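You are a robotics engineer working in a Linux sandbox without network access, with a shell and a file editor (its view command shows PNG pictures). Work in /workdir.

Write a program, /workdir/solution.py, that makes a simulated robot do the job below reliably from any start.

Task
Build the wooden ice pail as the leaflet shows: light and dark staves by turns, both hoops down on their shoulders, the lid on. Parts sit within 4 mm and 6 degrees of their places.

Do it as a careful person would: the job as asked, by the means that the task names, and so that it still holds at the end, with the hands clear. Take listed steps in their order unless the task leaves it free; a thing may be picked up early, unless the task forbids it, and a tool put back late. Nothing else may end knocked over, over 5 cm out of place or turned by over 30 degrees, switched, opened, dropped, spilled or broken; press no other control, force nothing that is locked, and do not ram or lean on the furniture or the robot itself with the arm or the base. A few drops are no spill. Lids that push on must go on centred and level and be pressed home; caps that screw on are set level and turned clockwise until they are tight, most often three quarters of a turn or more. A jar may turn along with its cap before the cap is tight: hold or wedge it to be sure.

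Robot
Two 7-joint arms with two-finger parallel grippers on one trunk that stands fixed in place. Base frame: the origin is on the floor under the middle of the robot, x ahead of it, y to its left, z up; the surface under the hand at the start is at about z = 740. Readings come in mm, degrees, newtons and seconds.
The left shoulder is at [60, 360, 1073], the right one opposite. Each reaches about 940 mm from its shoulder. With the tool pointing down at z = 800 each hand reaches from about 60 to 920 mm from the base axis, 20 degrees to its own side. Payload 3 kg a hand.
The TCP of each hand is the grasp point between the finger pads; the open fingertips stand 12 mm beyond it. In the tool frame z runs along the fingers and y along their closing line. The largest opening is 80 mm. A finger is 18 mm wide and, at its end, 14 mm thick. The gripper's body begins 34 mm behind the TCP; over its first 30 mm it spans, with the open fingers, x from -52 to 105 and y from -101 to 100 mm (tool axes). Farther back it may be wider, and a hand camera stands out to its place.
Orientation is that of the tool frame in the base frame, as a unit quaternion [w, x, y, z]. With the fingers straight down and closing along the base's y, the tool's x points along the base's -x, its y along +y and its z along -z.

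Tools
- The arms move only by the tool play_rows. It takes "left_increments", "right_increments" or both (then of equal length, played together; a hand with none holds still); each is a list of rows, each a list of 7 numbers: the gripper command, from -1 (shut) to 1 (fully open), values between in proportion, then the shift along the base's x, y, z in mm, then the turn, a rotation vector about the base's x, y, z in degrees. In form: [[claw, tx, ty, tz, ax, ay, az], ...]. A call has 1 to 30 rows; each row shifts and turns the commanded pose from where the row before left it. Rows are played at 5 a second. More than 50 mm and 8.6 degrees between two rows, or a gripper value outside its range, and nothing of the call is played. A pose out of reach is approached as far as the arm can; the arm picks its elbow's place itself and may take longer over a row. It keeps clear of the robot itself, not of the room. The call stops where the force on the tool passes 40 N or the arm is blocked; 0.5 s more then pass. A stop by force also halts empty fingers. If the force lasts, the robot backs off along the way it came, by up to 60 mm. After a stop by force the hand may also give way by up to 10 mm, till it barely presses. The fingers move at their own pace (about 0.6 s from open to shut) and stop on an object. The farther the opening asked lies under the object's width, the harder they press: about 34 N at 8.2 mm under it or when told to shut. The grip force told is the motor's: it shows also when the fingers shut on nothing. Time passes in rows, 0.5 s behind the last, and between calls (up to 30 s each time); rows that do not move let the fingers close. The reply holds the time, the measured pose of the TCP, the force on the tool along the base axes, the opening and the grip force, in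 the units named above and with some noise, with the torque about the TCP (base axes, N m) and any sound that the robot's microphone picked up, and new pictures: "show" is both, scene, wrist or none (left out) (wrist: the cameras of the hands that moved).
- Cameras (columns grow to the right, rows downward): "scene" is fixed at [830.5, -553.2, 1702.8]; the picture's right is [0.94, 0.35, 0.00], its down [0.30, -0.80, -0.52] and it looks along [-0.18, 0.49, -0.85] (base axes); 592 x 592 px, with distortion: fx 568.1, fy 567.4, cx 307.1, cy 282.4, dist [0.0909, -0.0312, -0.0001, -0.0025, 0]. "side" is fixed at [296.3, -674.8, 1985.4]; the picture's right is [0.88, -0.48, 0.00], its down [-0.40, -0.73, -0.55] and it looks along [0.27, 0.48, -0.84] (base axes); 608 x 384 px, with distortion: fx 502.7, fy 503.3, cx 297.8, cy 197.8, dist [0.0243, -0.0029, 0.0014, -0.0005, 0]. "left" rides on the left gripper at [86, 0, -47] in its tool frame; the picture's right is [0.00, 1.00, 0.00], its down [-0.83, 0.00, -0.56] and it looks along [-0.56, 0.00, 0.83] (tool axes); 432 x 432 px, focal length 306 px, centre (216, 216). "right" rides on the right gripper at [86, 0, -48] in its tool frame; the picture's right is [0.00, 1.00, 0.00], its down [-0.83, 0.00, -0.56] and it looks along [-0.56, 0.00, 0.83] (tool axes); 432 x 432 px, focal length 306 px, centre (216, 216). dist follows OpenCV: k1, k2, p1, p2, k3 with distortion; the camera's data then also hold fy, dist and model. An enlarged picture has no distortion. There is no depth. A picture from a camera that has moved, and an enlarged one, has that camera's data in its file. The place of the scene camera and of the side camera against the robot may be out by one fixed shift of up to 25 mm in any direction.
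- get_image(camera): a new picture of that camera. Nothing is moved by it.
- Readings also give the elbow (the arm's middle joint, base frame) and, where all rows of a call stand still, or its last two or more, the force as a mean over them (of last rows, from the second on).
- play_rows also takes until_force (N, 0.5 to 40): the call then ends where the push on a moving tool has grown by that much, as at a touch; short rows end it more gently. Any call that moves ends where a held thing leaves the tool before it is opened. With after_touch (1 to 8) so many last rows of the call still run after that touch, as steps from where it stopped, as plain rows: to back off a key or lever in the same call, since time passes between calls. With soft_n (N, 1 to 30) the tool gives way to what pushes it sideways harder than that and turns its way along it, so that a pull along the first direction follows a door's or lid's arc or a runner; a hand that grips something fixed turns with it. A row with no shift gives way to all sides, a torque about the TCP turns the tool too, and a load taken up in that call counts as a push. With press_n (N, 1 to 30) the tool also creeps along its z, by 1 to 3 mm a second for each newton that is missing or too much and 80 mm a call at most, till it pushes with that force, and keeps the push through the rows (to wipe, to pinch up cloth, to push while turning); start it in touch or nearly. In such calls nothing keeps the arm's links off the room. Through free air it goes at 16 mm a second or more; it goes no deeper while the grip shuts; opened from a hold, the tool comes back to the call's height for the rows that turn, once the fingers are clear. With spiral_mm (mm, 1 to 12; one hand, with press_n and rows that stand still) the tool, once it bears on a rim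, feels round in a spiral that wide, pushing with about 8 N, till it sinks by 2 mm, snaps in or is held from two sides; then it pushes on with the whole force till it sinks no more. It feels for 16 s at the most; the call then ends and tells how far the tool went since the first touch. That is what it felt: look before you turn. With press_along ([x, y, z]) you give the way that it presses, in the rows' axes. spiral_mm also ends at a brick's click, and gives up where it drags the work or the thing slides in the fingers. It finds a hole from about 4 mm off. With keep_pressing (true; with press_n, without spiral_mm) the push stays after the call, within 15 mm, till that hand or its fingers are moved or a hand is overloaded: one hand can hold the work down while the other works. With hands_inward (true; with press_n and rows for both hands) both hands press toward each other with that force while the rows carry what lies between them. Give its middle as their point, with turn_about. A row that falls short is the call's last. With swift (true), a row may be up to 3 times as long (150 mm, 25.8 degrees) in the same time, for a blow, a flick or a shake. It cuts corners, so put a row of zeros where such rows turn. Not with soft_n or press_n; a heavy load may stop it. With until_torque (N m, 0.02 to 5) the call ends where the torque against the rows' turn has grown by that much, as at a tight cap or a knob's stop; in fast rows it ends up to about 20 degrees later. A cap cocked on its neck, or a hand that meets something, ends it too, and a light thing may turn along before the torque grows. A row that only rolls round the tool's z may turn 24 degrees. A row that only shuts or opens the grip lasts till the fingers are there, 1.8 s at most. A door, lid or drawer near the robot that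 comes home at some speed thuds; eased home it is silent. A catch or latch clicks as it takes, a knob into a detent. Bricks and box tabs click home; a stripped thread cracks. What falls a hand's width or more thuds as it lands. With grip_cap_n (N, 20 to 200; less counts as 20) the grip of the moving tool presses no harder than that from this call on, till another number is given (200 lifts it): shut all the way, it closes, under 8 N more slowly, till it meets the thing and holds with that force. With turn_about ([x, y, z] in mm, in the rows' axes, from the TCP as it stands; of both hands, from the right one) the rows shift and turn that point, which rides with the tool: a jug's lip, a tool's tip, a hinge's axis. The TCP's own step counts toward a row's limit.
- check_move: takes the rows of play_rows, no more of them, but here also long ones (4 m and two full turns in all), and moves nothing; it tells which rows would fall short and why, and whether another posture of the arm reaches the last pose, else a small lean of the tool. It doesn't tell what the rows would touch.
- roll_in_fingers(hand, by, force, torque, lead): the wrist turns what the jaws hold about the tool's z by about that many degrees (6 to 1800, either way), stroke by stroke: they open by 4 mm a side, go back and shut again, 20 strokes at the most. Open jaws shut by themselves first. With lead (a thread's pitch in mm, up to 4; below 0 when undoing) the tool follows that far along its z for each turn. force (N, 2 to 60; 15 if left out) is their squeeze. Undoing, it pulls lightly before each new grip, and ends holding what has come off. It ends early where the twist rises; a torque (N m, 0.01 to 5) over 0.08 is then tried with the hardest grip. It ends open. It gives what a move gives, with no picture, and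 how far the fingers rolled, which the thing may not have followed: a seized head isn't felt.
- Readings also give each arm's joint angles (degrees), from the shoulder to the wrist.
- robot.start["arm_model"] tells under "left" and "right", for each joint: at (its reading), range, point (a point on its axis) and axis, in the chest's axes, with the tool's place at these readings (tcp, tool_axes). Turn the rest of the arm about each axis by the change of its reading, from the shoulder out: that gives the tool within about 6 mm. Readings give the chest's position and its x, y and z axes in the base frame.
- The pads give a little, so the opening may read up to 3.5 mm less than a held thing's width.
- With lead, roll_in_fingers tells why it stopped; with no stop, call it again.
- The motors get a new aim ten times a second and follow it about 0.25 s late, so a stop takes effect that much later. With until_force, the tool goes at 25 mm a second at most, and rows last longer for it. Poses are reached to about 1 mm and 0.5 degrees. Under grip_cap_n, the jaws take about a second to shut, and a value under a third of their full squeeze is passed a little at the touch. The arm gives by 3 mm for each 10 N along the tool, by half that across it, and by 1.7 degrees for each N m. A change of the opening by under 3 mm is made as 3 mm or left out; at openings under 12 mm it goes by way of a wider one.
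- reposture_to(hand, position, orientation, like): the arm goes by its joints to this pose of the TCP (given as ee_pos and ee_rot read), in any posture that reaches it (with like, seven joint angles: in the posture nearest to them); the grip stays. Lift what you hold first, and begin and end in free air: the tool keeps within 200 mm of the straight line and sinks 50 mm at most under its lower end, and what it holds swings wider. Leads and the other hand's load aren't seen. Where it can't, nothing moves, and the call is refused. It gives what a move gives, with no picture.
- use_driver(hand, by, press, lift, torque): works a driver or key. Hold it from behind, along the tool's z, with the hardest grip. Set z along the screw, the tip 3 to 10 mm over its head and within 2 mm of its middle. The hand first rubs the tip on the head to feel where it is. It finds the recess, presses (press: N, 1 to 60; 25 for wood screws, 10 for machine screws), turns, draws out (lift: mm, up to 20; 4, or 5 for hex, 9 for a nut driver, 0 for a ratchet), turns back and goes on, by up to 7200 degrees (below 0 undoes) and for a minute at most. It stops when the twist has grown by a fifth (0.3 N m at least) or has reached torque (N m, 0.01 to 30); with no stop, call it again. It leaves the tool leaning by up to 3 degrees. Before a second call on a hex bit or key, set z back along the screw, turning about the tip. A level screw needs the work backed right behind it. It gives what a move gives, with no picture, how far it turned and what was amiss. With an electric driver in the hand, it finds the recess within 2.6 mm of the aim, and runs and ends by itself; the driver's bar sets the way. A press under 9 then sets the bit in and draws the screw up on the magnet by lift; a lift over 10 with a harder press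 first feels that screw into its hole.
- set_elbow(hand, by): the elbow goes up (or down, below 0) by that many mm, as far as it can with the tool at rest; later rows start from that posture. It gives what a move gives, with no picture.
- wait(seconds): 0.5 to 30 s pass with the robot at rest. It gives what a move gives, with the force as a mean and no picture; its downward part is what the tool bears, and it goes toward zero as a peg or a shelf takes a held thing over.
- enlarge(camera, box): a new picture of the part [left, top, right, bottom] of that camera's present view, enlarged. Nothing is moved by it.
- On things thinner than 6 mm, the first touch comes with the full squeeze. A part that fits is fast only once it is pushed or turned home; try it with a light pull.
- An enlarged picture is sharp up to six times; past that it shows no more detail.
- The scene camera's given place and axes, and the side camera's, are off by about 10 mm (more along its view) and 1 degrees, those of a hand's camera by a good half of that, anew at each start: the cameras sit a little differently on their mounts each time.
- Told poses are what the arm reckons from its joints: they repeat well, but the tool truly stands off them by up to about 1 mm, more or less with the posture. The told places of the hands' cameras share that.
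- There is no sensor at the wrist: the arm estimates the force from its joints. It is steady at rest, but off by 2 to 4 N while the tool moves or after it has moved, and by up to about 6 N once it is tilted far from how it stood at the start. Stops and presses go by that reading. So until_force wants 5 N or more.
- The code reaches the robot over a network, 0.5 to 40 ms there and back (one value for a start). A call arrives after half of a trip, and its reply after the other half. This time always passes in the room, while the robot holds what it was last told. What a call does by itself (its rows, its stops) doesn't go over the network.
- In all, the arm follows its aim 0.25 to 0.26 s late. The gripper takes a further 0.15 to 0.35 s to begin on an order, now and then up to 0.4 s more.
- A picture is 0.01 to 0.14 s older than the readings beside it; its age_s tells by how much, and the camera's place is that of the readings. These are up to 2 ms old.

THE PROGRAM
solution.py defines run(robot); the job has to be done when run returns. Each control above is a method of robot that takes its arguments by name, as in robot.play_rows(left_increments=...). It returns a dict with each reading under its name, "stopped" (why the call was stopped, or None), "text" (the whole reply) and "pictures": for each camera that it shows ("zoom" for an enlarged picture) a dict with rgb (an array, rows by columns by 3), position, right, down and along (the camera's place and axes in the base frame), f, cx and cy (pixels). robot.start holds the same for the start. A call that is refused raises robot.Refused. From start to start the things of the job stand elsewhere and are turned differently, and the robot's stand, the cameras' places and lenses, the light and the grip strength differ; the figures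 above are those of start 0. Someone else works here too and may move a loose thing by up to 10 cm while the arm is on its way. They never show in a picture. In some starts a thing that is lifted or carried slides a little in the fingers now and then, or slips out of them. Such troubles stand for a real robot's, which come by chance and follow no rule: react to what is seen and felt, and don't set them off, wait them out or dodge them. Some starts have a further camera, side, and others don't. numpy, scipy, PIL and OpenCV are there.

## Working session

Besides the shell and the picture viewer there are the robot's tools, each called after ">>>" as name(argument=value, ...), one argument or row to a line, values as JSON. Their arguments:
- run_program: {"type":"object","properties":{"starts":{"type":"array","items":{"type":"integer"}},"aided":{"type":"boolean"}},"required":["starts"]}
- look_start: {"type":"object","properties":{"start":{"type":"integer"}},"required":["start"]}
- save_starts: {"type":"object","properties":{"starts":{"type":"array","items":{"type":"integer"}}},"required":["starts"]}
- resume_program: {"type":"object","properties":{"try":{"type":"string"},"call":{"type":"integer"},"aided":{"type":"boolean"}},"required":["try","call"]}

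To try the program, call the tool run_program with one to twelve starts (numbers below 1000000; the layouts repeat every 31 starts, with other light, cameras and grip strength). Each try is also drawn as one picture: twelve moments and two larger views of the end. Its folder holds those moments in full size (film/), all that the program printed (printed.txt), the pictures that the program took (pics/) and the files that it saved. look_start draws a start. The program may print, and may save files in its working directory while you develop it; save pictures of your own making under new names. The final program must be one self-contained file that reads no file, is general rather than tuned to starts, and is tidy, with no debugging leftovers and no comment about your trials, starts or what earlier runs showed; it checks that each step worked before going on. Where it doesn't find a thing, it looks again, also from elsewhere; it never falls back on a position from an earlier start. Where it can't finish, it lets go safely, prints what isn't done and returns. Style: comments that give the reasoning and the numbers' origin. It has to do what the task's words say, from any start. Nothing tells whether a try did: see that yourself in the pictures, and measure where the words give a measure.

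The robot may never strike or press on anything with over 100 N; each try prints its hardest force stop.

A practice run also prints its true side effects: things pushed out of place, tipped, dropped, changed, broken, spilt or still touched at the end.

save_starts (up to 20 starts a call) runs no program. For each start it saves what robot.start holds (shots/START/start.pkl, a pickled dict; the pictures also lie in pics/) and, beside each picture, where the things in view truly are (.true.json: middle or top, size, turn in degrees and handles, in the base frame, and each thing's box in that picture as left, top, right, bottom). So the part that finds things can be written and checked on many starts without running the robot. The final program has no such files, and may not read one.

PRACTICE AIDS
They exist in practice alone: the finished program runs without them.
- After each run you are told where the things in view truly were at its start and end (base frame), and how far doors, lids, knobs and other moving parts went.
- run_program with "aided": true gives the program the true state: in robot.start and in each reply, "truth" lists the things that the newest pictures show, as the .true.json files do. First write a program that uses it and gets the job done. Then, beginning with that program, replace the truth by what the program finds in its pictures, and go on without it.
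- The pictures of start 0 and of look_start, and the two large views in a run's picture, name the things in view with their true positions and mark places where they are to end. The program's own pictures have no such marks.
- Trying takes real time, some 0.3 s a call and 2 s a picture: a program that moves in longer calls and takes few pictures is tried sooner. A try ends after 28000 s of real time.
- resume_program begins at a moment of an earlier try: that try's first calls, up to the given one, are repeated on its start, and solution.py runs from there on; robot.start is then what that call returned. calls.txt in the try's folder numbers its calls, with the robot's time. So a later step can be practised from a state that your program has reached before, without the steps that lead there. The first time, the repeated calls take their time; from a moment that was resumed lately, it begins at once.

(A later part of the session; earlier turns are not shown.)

```bash
cd /workdir && cat src/30_vision.py src/40_arm.py
```

```text
# ------------------------------------------------------------------ vision

# The hand camera in the tool frame as the robot tells it (x right, y down, z along the view).
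TOLD_MOUNT = pose((85.9, 0, -47.7), rot('y', -34.22) @ rot('z', 90))
PICTURE, FOCAL = 432, 305.8
# How far a tool may truly stand off its told pose: shifts, then turns.
TOOL_DOUBT = (0.7, 0.7, 0.7, 0.12, 0.12, 0.12)
# Between flat pads a part can only slide along them and turn about the closing line (tool axes).
PADS = (2, 0.25, 2, 0.7, 2, 0.25)
# Search width and tolerance in pixels for each round of a fit.
WIDE = ((14, 8), (10, 5), (6, 3), (4, 2), (3, 1.5), (2, 1))
NARROW = WIDE[2:]
TURNS = 12                      # edge directions that a search tells apart


def turn_of(normals):
    return np.round(np.arctan2(normals[:, 1], normals[:, 0]) * TURNS / np.pi).astype(int) % TURNS


class Node:
    """A pose relative to a parent (None: the base frame), and what is believed of it beforehand."""

    def __init__(self, T, doubt=TOOL_DOUBT, parent=None):
        self.parent = parent
        self.believe(doubt, T)

    def believe(self, doubt, T=None):
        """doubt: the likely errors, three shifts and three turns, along the parent's axes."""
        self.T = (self.T if T is None else T).copy()
        self.prior, R = self.T.copy(), self.T[:3, :3]
        lever = self.T[:3, 3] if doubt is PADS else np.zeros(3)     # a held part turns about the TCP
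        scale = np.block([[R, np.radians(np.cross(lever, R.T).T)], [np.zeros((3, 3)), R]]) / np.c_[list(doubt)]
        self.stiffness = scale.T @ scale

    def chain(self):
        return (self.parent.chain() if self.parent else []) + [self]

    def world(self):
        return self.parent.world() @ self.T if self.parent else self.T


class Thing:
    """A shape at a pose."""

    def __init__(self, name, shape, node=None):
        self.name, self.shape, self.node = name, shape, node

    def pose(self):
        return self.node.world()

    def middle(self):
        return apply(self.pose(), self.shape.middle)


class View:
    """A hand camera's picture.  tool is the hand's pose when it was taken and
    mount the camera's pose on the hand; a fit may adjust both."""

    def __init__(self, picture, mount):
        axes = Rotation.from_matrix(np.array([picture[k] for k in ('right', 'down', 'along')]).T)
        self.told = pose(picture['position'], axes.as_matrix()) @ inv(TOLD_MOUNT)
        self.tool, self.mount = Node(self.told), mount
        self.rgb, self.f = picture['rgb'], picture['f']
        self.centre = np.array([picture['cx'], picture['cy']]) - 0.5
        # The root evens out the grain between bright and dark faces.
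        self.image = cv2.GaussianBlur(np.sqrt(self.rgb.astype(np.float32) + 10), (0, 0), 0.7)
        self.hands = []         # the robot's hands, which hide things in this picture
        self.maps, self.heed = {}, np.ones((TURNS, PICTURE, PICTURE), np.uint8)

    def camera(self):
        return self.tool.world() @ self.mount.T

    def pixels(self, X):
        return self.f * X[..., :2] / np.maximum(X[..., 2:], 1.0) + self.centre

    def across(self, X, D):
        """Unit normals in the picture of edges along D at X, and their pixels per mm."""
        t = D[:, :2] - X[:, :2] / X[:, 2:] * D[:, 2:]
        length = norm(t, axis=1) + 1e-9
        return np.c_[-t[:, 1], t[:, 0]] / length[:, None], length * self.f / X[:, 2]

    def overlook(self, things):
        """Keeps the edges of these things out of later scans, so that only new ones stand out."""
        self.maps, self.heed = {}, np.ones_like(self.heed)
        for thing in things:
            P, D, L = self.edges_of(thing, things)
            A = inv(self.camera()) @ thing.pose()
            X, D = apply(A, P), D @ A[:3, :3].T
            ends = [np.rint(self.pixels(X + side * L[:, None] * D)).astype(int).tolist() for side in (-0.7, 0.7)]
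            for a, b, turn in zip(*ends, turn_of(self.across(X, D)[0])):
                for k in range(turn - 2, turn + 3):
                    cv2.line(self.heed[k % TURNS], a, b, 0, 4)

    def unhidden(self, points, others):
        """Which points (base frame) are hidden neither by others nor by the fingers."""
        eye = self.camera()[:3, 3]
        seen = np.ones(len(points), bool)
        for other in list(others) + self.hands:
            if seen.any():
                back = inv(other.pose())
                seen[seen] = ~other.shape.hides(apply(back, eye), apply(back, points[seen]))
        return seen

    def shows(self, points, others=()):
        """Which points are in the picture and not hidden."""
        X = apply(inv(self.camera()), points)
        u = self.pixels(X)
        seen = (X[:, 2] > 20) & (u > 4).all(1) & (u < PICTURE - 5).all(1)
        seen[seen] = self.unhidden(points[seen], others)
        return seen

    def edges_of(self, thing, others):
        """The thing's edge points, tangents and lengths that this picture should show."""
        T = thing.pose()
        P, D, L = thing.shape.outline(apply(inv(T), self.camera()[:3, 3]))
        seen = self.shows(apply(T, P), [o for o in others if o is not thing])
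        return P[seen], D[seen], L[seen]

    def nearest_edges(self, u, normals, width, tolerance):
        """Along each normal: the offset of the likeliest edge, and its strength (0: none)."""
        steps = np.arange(-width - 1, width + 1.01, 0.5)
        along = np.c_[normals[:, 1], -normals[:, 0]]
        profile = 0
        for k in (-2, -1, 0, 1, 2):
            at = (u[:, None] + steps[None, :, None] * normals[:, None] + k * along[:, None]).astype(np.float32)
            profile = profile + cv2.remap(self.image, at[..., 0], at[..., 1], cv2.INTER_CUBIC,
                                          borderMode=cv2.BORDER_REPLICATE) / 5
        slope = norm(profile[:, 2:] - profile[:, :-2], axis=2)
        steps = steps[2:-2]
        a, b, c = slope[:, :-2], slope[:, 1:-1], slope[:, 2:]
        peak = (b > a) & (b >= c) & (b > 0.14)          # grain alone stays under this
        best = (peak * np.sqrt(b) * np.exp(-0.5 * (steps / tolerance) ** 2)).argmax(1)
        a, b, c, peak = (v[np.arange(len(u)), best] for v in (a, b, c, peak))
        return steps[best] + 0.25 * (a - c) / np.minimum(a - 2 * b + c, -1e-6), b * peak

    def edge_maps(self, spread):
        """For each edge direction, how much more edge lies within spread pixels than is usual there."""
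        if spread not in self.maps:
            gx, gy = (cv2.Sobel(self.image, cv2.CV_32F, *d) / 8 for d in ((1, 0), (0, 1)))
            c, s = (cv2.GaussianBlur(m.sum(2), (0, 0), 0.8) for m in (gx * gx - gy * gy, 2 * gx * gy))
            power = np.hypot(c, s)
            strength = power / (power + max(0.03, 8 * np.median(power)))
            angle = np.arctan2(s, c) / 2
            disc = cv2.getStructuringElement(cv2.MORPH_ELLIPSE, (2 * spread - 1,) * 2)
            maps = [self.heed[k] * strength * np.cos(angle - k * np.pi / TURNS) ** 16 for k in range(TURNS)]
            maps = np.array([cv2.GaussianBlur(cv2.dilate(m, disc), (0, 0), 0.5 * spread) for m in maps], np.float32)
            self.maps[spread] = maps - 0.7 * cv2.GaussianBlur(maps.mean(0), (0, 0), 4.0 * spread)
        return self.maps[spread]

    def scan(self, shape, T, shifts, step, others):
        """Edge evidence for the shape at T moved by each shift (base frame), which lie step mm
        apart, and the length of edge in pixels that it rests on."""
        camera = self.camera()
        A = inv(camera) @ T
        middle = apply(A, shape.middle)
        slack = self.f * (shape.radius + norm(shifts, axis=1).max()) / max(middle[2], 1.0)
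        if middle[2] < 40 or abs(self.pixels(middle) - PICTURE / 2).max() > PICTURE / 2 + slack:
            return 0.0, 0.0
        P, D, L = shape.outline(inv(A)[:3, 3])
        X = apply(A, P)
        keep = np.flatnonzero((X[:, 2] > 20) & self.unhidden(apply(T, P), others))
        if len(keep) < 8:
            return 0.0, 0.0
        every = len(keep) // 140 + 1
        X, D, L = X[keep[::every]], D[keep[::every]], L[keep[::every]] * every
        normals, scale = self.across(X, D @ A[:3, :3].T)
        maps = self.edge_maps(int(np.clip(round(0.6 * step * self.f / np.median(X[:, 2])), 1, 8)))
        u = self.pixels(X.astype(np.float32) + (shifts @ camera[:3, :3]).astype(np.float32)[:, None])
        u = np.rint(u).astype(np.int32)
        inside = ((u >= 0) & (u < PICTURE)).all(2)
        u *= inside[..., None]
        return (maps[turn_of(normals), u[..., 1], u[..., 0]] * inside) @ (L * scale), inside @ (L * scale)

    def colour(self, thing, others):
        """The median colour of the thing's faces, or None if too little of them shows."""
        T, camera = thing.pose(), self.camera()
        paint = thing.shape.paint
        paint = apply(T, paint[~thing.shape.hides(apply(inv(T), camera[:3, 3]), paint)])
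        paint = paint[self.shows(paint, [o for o in others if o is not thing])]
        if len(paint) < 4:
            return None
        u = np.rint(self.pixels(apply(inv(camera), paint))).astype(int)
        return np.median(self.rgb[u[:, 1], u[:, 0]], axis=0) + 1.0


def scan(views, shape, poses, shifts, step, others=(), count=1, ground=None):
    """Tries each pose at each shift; returns the best-scoring places, each well apart from the better
    ones.  With a Ground, each place is first lowered onto it, and left out if it couldn't stay there."""
    found = []
    for T in poses:
        moves = shifts
        if ground:
            T, moves = ground.rest(shape, T, shifts)
        if len(moves):
            sums, lengths = zip(*[v.scan(shape, T, moves, step, others) for v in views])
            # The added length keeps a few edges at a picture's border from scoring well.
            scores = sum(sums, np.zeros(len(moves))) / (sum(lengths) + 250.0)
            found.append((scores.max(), pose(moves[scores.argmax()]) @ T))
    best = []
    for _, T in sorted(found, key=lambda entry: -entry[0]):
        if len(best) < count and all(norm(T[:3, 3] - U[:3, 3]) > 2.5 * step for U in best):
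            best.append(T)
    return best


def search(views, shape, poses, half, step, others=(), count=1, ground=None):
    """Scans over the table, up to half (x, y) from each pose."""
    # What shows of a shape changes with its place, so a wide area is taken tile by tile.
    tiles = np.ceil(np.array(half) / 65.0).astype(int)
    reach = np.array(half) / tiles
    middles = grid(*[(2 * np.arange(n) - n + 1) * r for n, r in zip(tiles, reach)], [0])
    return scan(views, shape, [pose(m) @ T for m in middles for T in poses],
                grid(span(reach[0], step), span(reach[1], step), [0]), step, others, count, ground)


class Match:
    """A thing's edge points in one view, paired with edges found in the picture."""

    def __init__(self, view, thing, edges, width, tolerance):
        self.view, self.thing = view, thing
        P, D, L = edges
        A = inv(view.camera()) @ thing.pose()
        X = apply(A, P)
        u = view.pixels(X)
        self.normals, scale = view.across(X, D @ A[:3, :3].T)
        offsets, strength = view.nearest_edges(u, self.normals, width, tolerance)
        self.points, self.found = P, u + offsets[:, None] * self.normals
        # Points that crowd together in the picture tell no more than one of them does.
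        self.share = np.minimum(1.0, L * scale / 6)
        self.weights = np.minimum(1.0, strength / 0.6) * self.share
        self.hits = (strength > 0) & (abs(offsets) < 1.3)
        self.marks = np.minimum(1.0, strength / 0.5) * np.exp(-0.5 * (offsets / np.hypot(0.8, 0.15 * scale)) ** 2)

    def linearise(self, index):
        """Residuals in pixels, and their derivatives by the nodes in index."""
        view, camera = self.view, self.view.camera()
        W = apply(self.thing.pose(), self.points)
        X = apply(inv(camera), W)
        residuals = ((view.pixels(X) - self.found) * self.normals).sum(1)
        slope = np.c_[self.normals, -(self.normals * X[:, :2]).sum(1) / X[:, 2]] * (view.f / X[:, 2:])
        slope = slope @ camera[:3, :3].T
        frames = [(n, n.world(), 1) for n in self.thing.node.chain()]
        frames += [(n, n.world(), -1) for n in view.tool.chain()] + [(view.mount, camera, -1)]
        J = np.zeros((len(W), 6 * len(index)))
        for node, F, sign in frames:
            if node in index:
                g = slope @ F[:3, :3]
                k = 6 * index[node]
                J[:, k:k + 6] += sign * np.c_[g, np.radians(np.cross(apply(inv(F), W), g))]
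        return residuals, J


def adjust(matches, nodes, tolerance, rounds=3):
    """Gauss-Newton steps on the nodes; residuals well over tolerance count for little."""
    index = {node: k for k, node in enumerate(nodes)}
    for _ in range(rounds):
        H = block_diag(*[n.stiffness for n in nodes])
        b = H @ np.concatenate([to_vector(inv(n.prior) @ n.T) for n in nodes])
        for match in matches:
            r, J = match.linearise(index)
            # Neighbouring points err together, so each is credited with 1 px, not its own 0.2 px.
            w = match.weights / (1 + (r / (0.5 * tolerance)) ** 2)
            H += J.T @ (J * w[:, None])
            b += J.T @ (w * r)
        for node, d in zip(nodes, np.linalg.solve(H, -b).reshape(-1, 6)):
            node.T = node.T @ from_vector(d)


def pair_up(pairs, others, width, tolerance, cache=None):
    cache = {} if cache is None else cache
    for view, thing in pairs:
        if (view, thing) not in cache:
            cache[view, thing] = view.edges_of(thing, others)
    return [Match(v, t, cache[v, t], width, tolerance) for v, t in pairs if len(cache[v, t][0]) >= 3]


def fit(pairs, nodes, others=(), schedule=WIDE):
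    """Moves the nodes till each (view, thing) pair's edges lie on the picture's; returns the matches."""
    cache = {}
    for k, (width, tolerance) in enumerate(schedule):
        if k == 2:
            cache = {}          # what is hidden may have changed with the first, large steps
        adjust(pair_up(pairs, others, width, tolerance, cache), nodes, tolerance)
    return pair_up(pairs, others, 2, 1, cache)


def support(matches, thing=None):
    """The share of a thing's expected edges that the pictures really show."""
    mine = [m for m in matches if thing is None or m.thing is thing]
    return sum((m.share * m.marks).sum() for m in mine) / (sum(m.share.sum() for m in mine) + 3.0)


# -------------------------------------------------------------------- arms

DOWN = np.diag([-1.0, 1.0, -1.0])       # fingers straight down, camera on the robot's side
# From the arm model: the wrist's centre lies 207 mm behind the TCP and 88 mm beside the tool's
# axis, and gets 719 mm from the shoulder when the elbow is straight.
WRIST_BEHIND, WRIST_BESIDE, STRETCH_LIMIT = 207.0, 88.0, 712.0
# Joint 7 lets the tool turn from -119 to 209 degrees (mirrored on the left) against the arm's heading.
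ROLL_RANGE = (-119.0, 209.0)


def tool_axes(yaw, tilt=0.0):
    """Tool axes turned by yaw; tilt above 0 swings the fingers away from the camera's side."""
    return rot('z', yaw) @ rot('y', -tilt) @ DOWN


class Arm:
    def __init__(self, robot, name):
        self.robot, self.name = robot, name
        self.side = 1 if name == 'right' else -1
        self.shoulder = np.array([60.0, -360.0 * self.side, 1073.0])
        # The told mount is off by about 6 mm and 0.6 degrees.
        self.mount = Node(TOLD_MOUNT, (7, 7, 7, 0.7, 0.7, 0.7))
        self.claw, self.held, self.reply, self.stopped = 1.0, None, robot.start, None
        self.node = Node(np.eye(4))     # what is held hangs on this
        self.grip = None                # the Grip with which it is held
        # The joints stick and slip, so the tool is at up to 0.5 mm from its aim.
        self.at = self.aim = self.measured()

    @property
    def at(self):
        return self.node.T

    @at.setter
    def at(self, T):
        self.node.T = T

    def read(self, key):
        return self.reply[f'{self.name}_{key}']

    def measured(self):
        w, x, y, z = self.read('ee_rot')
        return pose(self.read('ee_pos'), Rotation.from_quat([x, y, z, w]).as_matrix())

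    def width(self):
        return self.read('grip_width')

    def holds(self):
        """Whether the opening fits the held part; the pads give by up to 3.5 mm."""
        return max(self.grip.width - 3.8, 1.0) < self.width() < self.grip.width + 2.5

    def stretch(self, T):
        """How far from the shoulder the wrist's centre has to be for a tool pose (or many)."""
        z = T[..., :3, 2]
        v = T[..., :3, 3] - WRIST_BEHIND * z - self.shoulder
        return np.hypot((v * z).sum(-1), norm(np.cross(v, z), axis=-1) - WRIST_BESIDE)

    def angles(self, T):
        """A tool pose's yaw, unwound as joint 7 has to take it, and its swing off the vertical."""
        x, y, z, w = Rotation.from_matrix(T[:3, :3] @ DOWN).as_quat()
        ahead = heading(T[:3, 3] - self.shoulder)
        middle = ahead + self.side * np.mean(ROLL_RANGE)
        yaw = middle + wrap(2 * np.degrees(np.arctan2(z, w)) - middle)
        return yaw, Rotation.from_matrix(rot('z', -yaw) @ T[:3, :3] @ DOWN).as_rotvec(degrees=True)

    def roll_room(self, T):
        """Roughly how many degrees joint 7 has left at a tool pose."""
        roll = self.side * (self.angles(T)[0] - heading(T[:3, 3] - self.shoulder))
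        return min(roll - ROLL_RANGE[0], ROLL_RANGE[1] - roll)

    def between(self, A, B, step, turn):
        """Poses from A (left out) to B, at most step mm and turn degrees apart.  The swing turns
        along with the yaw, so a part that is upright at both ends is upright all the way."""
        (yaw_a, swing_a), (yaw_b, swing_b) = self.angles(A), self.angles(B)
        rows = max(norm(B[:3, 3] - A[:3, 3]) / step, (abs(yaw_b - yaw_a) + norm(swing_b - swing_a)) / turn)
        return [pose(A[:3, 3] + t * (B[:3, 3] - A[:3, 3]),
                     rot('z', yaw_a + t * (yaw_b - yaw_a))
                     @ from_vector(np.r_[0, 0, 0, swing_a + t * (swing_b - swing_a)])[:3, :3] @ DOWN)
                for t in np.linspace(0, 1, max(1, int(np.ceil(rows))) + 1)[1:]]

    def path(self, targets, step, turn=8.0, start=None):
        starts = [self.aim if start is None else start] + list(targets)
        return [T for A, B in zip(starts, targets) for T in self.between(A, B, step, turn)]

    def within_reach(self, T, limit=STRETCH_LIMIT - 15):
        """The pose, drawn level towards the shoulder as far as the arm needs."""
        while self.stretch(T) > limit and norm((T[:3, 3] - self.shoulder)[:2]) > 300:
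            T = pose(-4 * direction(heading(T[:3, 3] - self.shoulder))) @ T
        return T

    def route(self, A, B, height):
        """Corners of a way from A up to a height of the TCP, across, and down to B."""
        up, over = (raised(T, max(0.0, height - T[2, 3])) for T in (A, B))
        across = [self.within_reach(T) for T in self.between(up, over, 90.0, 24.0)[:-1]]
        return [up] + across + [over, B]

    def rows(self, poses):
        rows = []
        for A, B in zip([self.aim] + poses, poses):
            turn = Rotation.from_matrix(B[:3, :3] @ A[:3, :3].T).as_rotvec(degrees=True)
            rows.append([float(v) for v in (self.claw, *(B[:3, 3] - A[:3, 3]), *turn)])
        return rows

    def can_follow(self, targets):
        """Whether the robot's own check finds the straight moves through targets in reach."""
        rows = self.rows(self.path(targets, 400.0, 60.0))
        try:
            return 'every row is in reach' in self.robot.check_move(**{f'{self.name}_increments': rows})['text']
        except self.robot.Refused:      # more rows or turns than one check takes: the model has to do
            return True

    def play(self, poses, **options):
        """Plays the poses; False if the robot stopped on the way."""
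        for k in range(0, len(poses), 30):
            chunk = poses[k:k + 30]
            self.reply = self.robot.play_rows(**{f'{self.name}_increments': self.rows(chunk)}, **options)
            self.at, self.aim, self.stopped = self.measured(), chunk[-1], self.reply['stopped']
            if self.stopped:
                self.aim = self.at
                return False
        return True

    def move(self, *targets, step=40.0):
        """Straight moves through free air, begun and ended gently so that a held part isn't jerked."""
        corners = [self.aim] + self.path(targets, step)
        corners = corners[:1] + [B for A, B in zip(corners, corners[1:]) if norm(to_vector(inv(A) @ B)) > 0.01]
        poses = []
        for k, (A, B) in enumerate(zip(corners, corners[1:])):
            poses += self.between(A, B, step / 2.5, 3.5) if k in (0, len(corners) - 2) else [B]
        if not self.play(poses):
            raise Setback(f'the {self.name} arm was stopped on its way: {self.stopped}')

    def reposture(self, T, joints):
        """Goes to a pose by the joints, in the posture nearest to the one given; False if refused."""
        x, y, z, w = Rotation.from_matrix(T[:3, :3]).as_quat()
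        try:
            self.reply = self.robot.reposture_to(hand=self.name, position=T[:3, 3].tolist(),
                                                 orientation=[w, x, y, z], like=list(joints))
        except self.robot.Refused:
            return False
        self.at = self.aim = self.measured()
        return not self.reply['stopped']

    def feel(self, target, force, step=4.0):
        """A slow straight move that ends at a touch; True if nothing was touched."""
        return self.play(self.path([target], step, 1.0), until_force=force)

    def ease(self):
        """Takes the push off a hand that bears down on something, so that it won't drop as it lets go."""
        if self.at[2, 3] - self.aim[2, 3] > 1.5:
            self.play([raised(self.aim, self.at[2, 3] - self.aim[2, 3] - 1.0)])

    def put_down(self, T, slow):
        """Goes straight down to T or to a touch, the last mm of the way slowly."""
        if self.feel(raised(T, slow), 7, 4.0):
            self.feel(T, 7, 1.2)
        self.ease()

    def settle(self):
        self.reply = self.robot.wait(seconds=0.5)
        self.at = self.measured()

    def jaws(self, opening):
        """Sets the opening (0: shut with the full squeeze) and waits for the fingers."""
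        claw = float(np.clip(opening / 40.0 - 1, -1, 1))
        if claw != self.claw:
            self.claw = claw
            self.play([self.aim])

    def camera_pose(self, point, distance, yaw, tilt=0.0):
        """The tool pose that has a point in the middle of the picture."""
        axes = tool_axes(yaw, tilt)
        return pose(point - axes @ (self.mount.T[:3, 3] + distance * self.mount.T[:3, 2]), axes)

    def picture(self, points=None, margin=10.0):
        """A View, enlarged to the points (base frame) and margin mm round them."""
        box = None
        if points is not None:
            X = apply(inv(self.at @ self.mount.T), points)
            X = X[X[:, 2] > 20]
            if len(X):
                u = FOCAL * X[:, :2] / X[:, 2:] + PICTURE / 2
                pad = FOCAL * margin / X[:, 2:]
                low, high = np.clip((u - pad).min(0), 0, PICTURE), np.clip((u + pad).max(0), 0, PICTURE)
                size = int(max((high - low).max(), PICTURE / 6))        # sharp up to six times
                corner = np.clip((low + high - size) / 2, 0, PICTURE - size).astype(int)
                if size < 0.9 * PICTURE:
                    box = [int(v) for v in (*corner, *(corner + size))]
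        if box:
            view = View(self.robot.enlarge(camera=self.name, box=box)['pictures']['zoom'], self.mount)
        else:
            view = View(self.robot.get_image(camera=self.name)['pictures'][self.name], self.mount)
        view.hands = [Thing('fingers', hand_shape(finger_boxes(self.width())), view.tool)]
        self.at = view.told             # the camera's place is told more finely than the tool's
        # After a stop the aim is known only roughly; on average it lies where the tool does.
        self.aim = self.aim @ from_vector(0.3 * to_vector(inv(self.aim) @ self.at))
        return view
```

```bash
cd /workdir && cat src/50_parts.py src/65_plan.py
```

```text
# ------------------------------------------------------------------- parts

# What is believed of a pose before a fit (likely errors: shifts, then turns).
STANDING = (20, 20, 0.7, 0.15, 0.15, 15)        # flat on the board
LOOSE = (20, 20, 5, 3, 3, 15)                   # at rest somewhere, perhaps over the board's edge
ANYHOW = (10, 10, 10, 10, 10, 10)               # dropped
KNOWN = (4, 4, 1, 0.6, 0.6, 3)                  # where it was last seen
PLACED = (2, 2, 2, 1.5, 1.5, 1.5)               # just let go of
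SEATED = (0.4, 0.4, 0.3, 0.4, 0.4, 0.6)         # the play that the fits leave
# Support (see there) is about 0.6 to 0.9 for a true fit, and under 0.45 for chance edges.
SURE = 0.5


class Part(Thing):
    def __init__(self, name, kind, T):
        super().__init__(name, SHAPES[kind], Node(T, LOOSE))
        self.kind, self.seat = kind, None       # seat: its place on the foot, once it is there
        self.tried = []                         # the tool poses at which it has been taken

    def put(self, T, doubt, parent=None):
        """Gives the part a pose relative to a parent node."""
        self.node.parent = parent
        self.node.believe(doubt, T)


def is_round(kind):
    return kind in ('liner', 'drain plate', 'lid')


def has_fallen(T):
    return lean(T) > 45


def spun(kind, T, turns):
    """A part's pose, turned by each angle about the vertical through its middle."""
    if is_round(kind) and lean(T) < 5:
        return [T]
    middle = apply(T, SHAPES[kind].middle)
    return [pose(middle) @ turned('z', a) @ pose(-middle) @ T for a in turns]


def resting(kind, point, tip=0.0):
    """A part at rest on the board with its middle over a point, tipped over by an angle."""
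    shape, R = SHAPES[kind], rot('y', tip)
    return pose((*(point - R @ shape.middle)[:2], BOARD_Z - (shape.cloud @ R[2]).min()), R)


def attitudes(kind, point):
    """Poses, about 11 degrees apart and with the middle at a point, in which a dropped part may lie."""
    # A stave's and a hoop's other attitudes are lookalikes of these.
    for tip in np.arange(0, {'stave': 91, 'black hoop': 46, 'brass hoop': 46}.get(kind, 181), 11.25):
        if kind == 'stave':         # unless nearly upright, it lies on a face, not on a bevelled side
            spins = np.arange(0, 360, 15) if tip < 20 else (-25, 0, 25) if tip < 90 else (-25, 0, 25, 180)
        else:
            spins = [0] if is_round(kind) else np.arange(0, 45, 7.5)
        turns = np.linspace(0, 360, 1 + int(35 * np.sin(np.radians(tip))), endpoint=False)
        for turn, spin in itertools.product(turns, spins):
            yield pose(point, rot('z', turn) @ rot('y', -tip) @ rot('z', spin)) @ pose(-SHAPES[kind].middle)


class Ground:
    """A map of the heights of the table and the things on it."""
    CELL, CORNER, SIZE = 2.0, np.array([200.0, -900.0]), (550, 900)

    def __init__(self, things):
        self.height = np.full(self.SIZE, TABLE_Z, np.float32)
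        for thing in things:
            for corners in thing.shape.corners:
                corners = apply(thing.pose(), corners)
                top = np.zeros(self.SIZE, np.float32)
                cv2.fillConvexPoly(top, cv2.convexHull(self.cells(corners)[:, ::-1]), corners[:, 2].max())
                self.height = np.maximum(self.height, top)
        # Places are tried 6 mm apart, so a thing's outline counts as 2 mm smaller where
        # it is in the way, and as 6 mm larger where it holds something up.
        self.firm, self.near = cv2.erode(self.height, np.ones((3, 3))), cv2.dilate(self.height, np.ones((7, 7)))

    def cells(self, points):
        return np.clip(np.rint((points[..., :2] - self.CORNER) / self.CELL), 0, np.array(self.SIZE) - 1).astype(np.int32)

    def rest(self, shape, T, shifts):
        """Lowers a shape from each shift of T; returns a pose, and the shifts of it at which the shape stays."""
        points, middle = apply(T, shape.sparse), apply(T, shape.middle)
        i, j = self.cells(points + shifts[:, None]).transpose(2, 0, 1)
        rise = (self.firm[i, j] - points[:, 2]).max(1)
        # An attitude that is 5 degrees off leaves up to 9 mm under what really touches.
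        touches = points[:, 2] + rise[:, None] < self.near[i, j] + 9
        sides = (points - middle) @ (circle(1, 0, 8) @ rot('z', heading(T[:3, 2])).T).T > -4
        stays = (touches @ sides).all(1)
        if not stays.any():
            return T, []
        lift = np.median(rise[stays])
        return raised(T, lift), (shifts + (rise[:, None] - lift) * UP)[stays]


def lookalikes(kind, T):
    """Poses in which a part has nearly the same outline as at T."""
    if kind.endswith('hoop'):           # only the lugs tell these apart
        return [T @ turned('z', a) for a in (0, 45, 90, 135)]
    middle = SHAPES[kind].middle
    flips = {'stave': 'xyz', 'liner': 'x'}.get(kind, '') if has_fallen(T) else ''
    return [T] + [T @ pose(middle) @ turned(axis, 180) @ pose(-middle) for axis in flips]


def misfit(kind, A, B):
    """How far two poses of a part lie apart: mm at its middle, and degrees."""
    middle = SHAPES[kind].middle
    D = inv(A) @ B
    return norm(apply(D, middle) - middle), lean(D) if is_round(kind) else norm(to_vector(D)[3:])


def seats(kind, turns):
    """A part's places on the foot, one for each turn about the pail's axis."""
    at = {'stave': (STAVE_APOTHEM, 0, GROOVE_FLOOR),
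          'black hoop': (0, 0, GROOVE_FLOOR + LOWER_SHOULDER),
          'brass hoop': (0, 0, GROOVE_FLOOR + UPPER_SHOULDER - 1),      # it sinks 1 mm past the shoulder's edge
          'liner': (0, 0, FOOT_TOP), 'drain plate': (0, 0, FOOT_TOP + LINER_FLOOR),
          'lid': (0, 0, FOOT_TOP + LINER_HEIGHT - LID_PLUG)}[kind]
    return [turned('z', turn) @ pose(at) for turn in turns]


def joined(parts):
    """One shape out of several parts, in the first one's frame."""
    s = Shape()
    for part in parts:
        T, shape = inv(parts[0].pose()) @ part.pose(), part.shape
        s.points += list(apply(T, shape.points))
        s.tangents += list(shape.tangents @ T[:3, :3].T)
        s.lengths += list(shape.lengths)
        s.cloud += list(apply(T, shape.cloud))
        s.solids += [planes @ inv(T) for planes in shape.solids]
    return s.finish()


# ------------------------------------------------------------------- grips

# T: the tool's pose in the part's frame; dislike: a cost that ranks the grips; width: of the
# part between the pads; coming and leaving: the openings to come down with and to let go with.
Grip = namedtuple('Grip', 'T dislike width coming leaving')


def fingertip(tilt):
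    """How far the corners of a tilted pad's end lie below and ahead of the TCP."""
    c, s = np.cos(np.radians(tilt)), np.sin(np.radians(abs(tilt)))
    return 12 * c + 9 * s, 9 * c + 12 * s


def grips(kind, fallen=False):
    """The ways to take a part.  A tilt about the closing line keeps the pads flat, and gains reach or room."""
    if kind == 'stave' and fallen:
        # Across the width of its top step, with the fingertips down on the board: it lies either
        # on its flat face or on its two shoulders, which put the board at x = 10 there.
        for (side, board), yaw, tilt in itertools.product(((1, 0.0), (-1, 10.0)), (0, 180), (15, 30, 45)):
            axes = rot('y', side * (90 - tilt)) @ tool_axes(yaw)
            yield Grip(pose((board + side * fingertip(tilt)[0], 0, 99), axes), 0.5 * abs(tilt - 30), 49.5, 72, 68)
    elif kind == 'stave':
        # By the faces of the thin top step, 2 mm clear of the shoulder.
        for yaw, tilt in grid((90, -90), span(30, 7.5)):
            at = (4.05, 0, UPPER_SHOULDER + 2 + fingertip(tilt)[0])
            yield Grip(pose(at, tool_axes(yaw, tilt)), 0.25 * abs(tilt), 8.1, 30, 17)
    elif kind.endswith('hoop'):
        # By a lug, camera outside.  A tilt keeps the palm off the staves, but puts less pad on the lug.
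        for yaw, tilt in grid((0, 180), (0, 7, 12, 17, 23, 30)):
            below, ahead = fingertip(tilt)
            at = -(SHAPES[kind].outer + 1.2 + ahead) * direction(yaw) + (below + 1.0) * UP
            yield Grip(pose(at, tool_axes(yaw, tilt)), 1.0 * tilt, 16, 32, 26)
    elif kind == 'liner':
        # By the top 12 mm of its wall: seated, the rim is only 14 mm higher than the staves.
        tilts = (-45, -35, 35, 45) if fallen else span(24, 12)
        for side, flip, tilt in grid(np.arange(0, 360, 30), (90, -90), tilts):
            at = 48.5 * direction(side) + (LINER_HEIGHT - 12 + fingertip(tilt)[0]) * UP
            yield Grip(pose(at, tool_axes(side + flip, tilt)), 0.6 * abs(tilt), 4, 26, 14)
    else:
        # By the knob.
        for yaw, tilt in grid(np.arange(0, 360, 20), (0, 10, 20, -10, -20, -30, -40)):
            height, width = (81.0, 16) if kind == 'drain plate' else (max(37.0, 20.5 + fingertip(tilt)[0]), 26)
            yield Grip(pose(height * UP, tool_axes(yaw, tilt)), 0.4 * abs(tilt), width, width + 24, width + 12)


def hang(part, axes, grip):
    """How far below the TCP a part may reach, should it slide by 8 mm and 10 degrees in the fingers."""
    points = apply(inv(grip), part.shape.cloud)
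    return 8 - min((points @ (axes @ rot('y', turn))[2]).min() for turn in (-10, 0, 10))


def box_gap(boxes, points):
    """The least distance between boxes and points."""
    if not len(points):
        return np.inf
    outside = np.maximum(boxes[:, None, 0] - points, points - boxes[:, None, 1])
    return norm(np.maximum(outside, 0), axis=2).min()


# --------------------------------------------------- choosing how to do it

# place: the part's pose to be, in the foot's frame; blockers: loose parts in the hand's way.
Plan = namedtuple('Plan', 'cost part arm grip place blockers')
# Costs are in about the worth of one degree of tilt at a hoop's lug.
BLOCKER_COST = 45.0


class Planner(Bench):
    drawn = False               # whether the pail has been drawn to a better place

    def free_seats(self, part):
        """The places that the leaflet leaves for a part."""
        taken = defaultdict(list)
        for p in self.pail()[1:]:
            taken[p.name].append(heading(p.seat[:3, 0]))
        if part.kind == 'stave':
            turns = 90 * np.arange(4) + (45 if part.name == 'dark stave' else 0)
            turns = [t for t in turns if all(abs(wrap(t - u)) > 1 for u in taken[part.name])]
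        elif part.kind.endswith('hoop'):        # lugs over light staves, and over each other
            others = taken['black hoop'] + taken['brass hoop']
            turns = others[0] + np.array([0, 180]) if others else (0, 90, 180, 270)
        else:
            turns = np.arange(0, 360, 30)
        return seats(part.kind, turns)

    def free_spots(self, part, keep_clear):
        """Places where a part can stand on the board, away from other things and from some points."""
        radius = norm(part.shape.cloud[:, :2] - part.shape.middle[:2], axis=1).max()

        def room_at(points, things):
            taken = np.vstack([self.cloud([t for t in things if t is not part]), keep_clear])
            return KDTree(taken[:, :2]).query(points[:, :2])[0] - radius

        points = apply(self.board.pose(), grid(*[span(half - radius - 5, 10) for half in BOARD_HALF], [0]))
        room = room_at(points, self.things())
        if is_round(part.kind):         # these also stand well on the two rails of an empty holder
            tops = apply(self.board.pose(), HOLDERS + RAIL_HEIGHT * UP)
            points, room = np.vstack([points, tops]), np.r_[room, np.minimum(room_at(tops, self.things()[1:]), 20)]
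        # More than 45 mm of room is of no use; then the shorter way counts.
        worth = np.minimum(room, 45) - 0.05 * norm(points - part.middle(), axis=1)
        spots = []
        for k in np.argsort(-worth):
            if room[k] > 8 and len(spots) < 12 and all(norm(points[k] - p) > 45 for p in spots):
                spots.append(points[k])
        turns = np.arange(0, 360, 60 if is_round(part.kind) else 30)
        return [inv(self.foot.pose()) @ pose(p, rot('z', a)) @ pose(part.shape.middle * (-1, -1, 0))
                for p in spots for a in turns]

    def gaps(self, T, opening, part, part_pose):
        """The hand's clearance from each thing on its way straight down to T, where it grips the part."""
        hand = np.vstack([finger_boxes(opening), BODY_BOXES])
        gaps = {part: box_gap(BODY_BOXES, apply(inv(T) @ part_pose, part.shape.cloud))}
        for thing in self.things():
            if thing is not part:
                points = self.cloud([thing])
                points = points[norm(points[:, :2] - T[:2, 3], axis=1) < 170 + 1.5 * (180 - lean(T))]
                gaps[thing] = min(box_gap(hand, apply(inv(raised(T, rise)), points)) for rise in (0, 12, 28, 50, 80))
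        body = apply(inv(self.board.pose()) @ T, corners_of(BODY_BOXES))
        # The leaflet leans back at about 45 degrees from 200 mm behind the board's middle.
        gaps[self.board] = min(gaps[self.board], body[:, 2].min(), 0.7 * (body[:, 2] - body[:, 0] + 200).min())
        return gaps

    def strain(self, arm, T, height):
        """How near its limits the arm is at T and straight above it; infinite if beyond them."""
        stretch = max(arm.stretch(T), arm.stretch(raised(T, height - T[2, 3])))
        room = arm.roll_room(T) if stretch < STRETCH_LIMIT + 6 else -1
        return np.inf if room < 0 else 0.6 * max(0.0, stretch - 680) + 0.5 * max(0.0, 40 - room)

    def options(self, part, places):
        """All ways within reach to bring a part to one of the places, with their costs, the cheapest first."""
        rest, foot = part.pose(), self.foot.pose()
        top = self.cloud([t for t in self.things() if t is not part])[:, 2].max() + HEADROOM
        options = []
        for arm, grip in itertools.product(self.arms, grips(part.kind, has_fallen(rest))):
            pick, height = rest @ grip.T, top + hang(part, grip.T[:3, :3], grip.T)
            cost = grip.dislike + (self.strain(arm, pick, height) if lean(pick) > 100 else np.inf)
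            cost += 0.1 * max(0.0, arm.side * (rest[1, 3] - foot[1, 3]))        # into the other arm's half
            # What has failed twice is tried another way, if there is one.
            cost += 10 * sum(norm(to_vector(inv(pick) @ T)) < 10 for T in part.tried[1:])
            for place in places if cost < np.inf else []:
                put = foot @ place @ grip.T
                extra = self.strain(arm, put, height)
                if extra < np.inf:
                    extra += 0.02 * abs(arm.angles(put)[0] - arm.angles(pick)[0])
                    if part.kind == 'black hoop':       # the leaflet has the lugs left and right
                        extra += 15 * abs(place[0, 0])
                    options.append((cost + extra, arm, grip, place, height))
        return sorted(options, key=lambda option: option[0])

    def plan(self, part, places, blocker_cost=np.inf):
        """The way that leaves the most reach and room, or None."""
        rest, foot = part.pose(), self.foot.pose()
        loose = [p for p in self.parts if p.seat is None and p is not part]

        def judge(*clearances):
            gaps = {t: min(c[t] for c in clearances) for t in clearances[0]}
            blockers = [p for p in loose if gaps[p] < 3]
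            least = min(gap for t, gap in gaps.items() if t not in blockers)
            return (np.inf if least < 1 else 2.0 * max(0.0, 6 - least)) + sum(blocker_cost for _ in blockers), blockers

        best, at_pick = Plan(np.inf, part, None, None, None, []), {}
        for cost, arm, grip, place, height in self.options(part, places):
            if cost >= best.cost:
                break
            pick, put = rest @ grip.T, foot @ place @ grip.T
            if id(grip) not in at_pick:
                at_pick[id(grip)] = self.gaps(pick, grip.coming, part, rest)
            if cost + judge(at_pick[id(grip)])[0] < best.cost:
                extra, blockers = judge(at_pick[id(grip)], self.gaps(put, grip.leaving, part, foot @ place))
                if cost + extra < best.cost:
                    self.make_way(arm)
                    if arm.can_follow(arm.route(arm.aim, pick, height) + arm.route(pick, put, height)):
                        best = Plan(cost + extra, part, arm, grip, place, blockers)
        return best if best.arm else None

    def hand_room(self, plan, height):
        """Points of the space, up to a height over the board, that the hand needs for a plan."""
        hand = hand_shape(np.vstack([finger_boxes(plan.grip.coming), BODY_BOXES])).cloud
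        points = np.vstack([apply(T @ plan.grip.T, hand) for T in (plan.part.pose(), self.foot.pose() @ plan.place)])
        return points[points[:, 2] < BOARD_Z + height]

    def handle_seat(self):
        """The place of the light stave nearest to the robot, by which the pail is drawn."""
        return min(seats('stave', 90 * np.arange(4)), key=lambda seat: (self.foot.pose() @ seat)[0, 3])

    def work_place(self):
        """How the pail should be slid for all free slots to be in reach: (its poses on the way, points
        of the lane, parts that stand in the lane); None if it stands well enough as it is."""
        foot, needs = self.foot.pose(), []
        for stave in {p.name: p for p in self.parts if p.kind == 'stave' and p.seat is None}.values():
            arm = self.arms[stave.name == 'dark stave']         # each kind stands on its own side
            tools = np.array([[seat @ grip.T for grip in grips('stave') if grip.dislike < 6]
                              for seat in self.free_seats(stave)])
            needs.append((arm, np.array([tools, raised(tools, STAVE_HEIGHT + 20)])))

        def stretch(T):
            return max(arm.stretch(T @ tools).max(0).min(1).max() for arm, tools in needs)

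        if stretch(foot) < (STRETCH_LIMIT if self.drawn else 700):
            return None
        # The foot drags with 3 to 4 N.  Pulled along its face, the stave would swivel in the fingers,
        # so the foot is turned till the stave faces the way to go, drawn, and turned again.
        options, outwards = [], self.handle_seat()[:3, 0]
        for first, length, total in grid(span(60, 5), np.arange(0, 201, 8), span(30, 5)):
            A = foot @ turned('z', first)
            B = A @ pose(length * outwards)
            C = B @ turned('z', total - first)
            options.append((max(stretch(C), 682.0) + 0.04 * length + 0.06 * (abs(first) + abs(total - first)), [A, B, C]))
        trees = {t: KDTree(self.cloud([t])[:, :2]) for t in self.things() if t not in self.pail()}
        best = (stretch(foot) - 6, None)        # a smaller gain isn't worth the handling
        for cost, way in sorted(options, key=lambda option: option[0]):
            if cost >= best[0]:
                break
            line = np.linspace(foot[:3, 3], way[-1][:3, 3], 12)
            # The foot's corners reach out 75 mm, and a finger on a stave 87 mm.
            blockers = [t for t, tree in trees.items()
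                        if tree.query(line[:, :2])[0].min() < (80 if t is self.board else 92)]
            cost += sum(np.inf if t.kind in ('board', 'stave') else 12.0 for t in blockers)
            if cost < best[0]:
                best = (cost, (way, np.vstack([p + circle(92, 0) for p in line]), blockers))
        return best[1]
```

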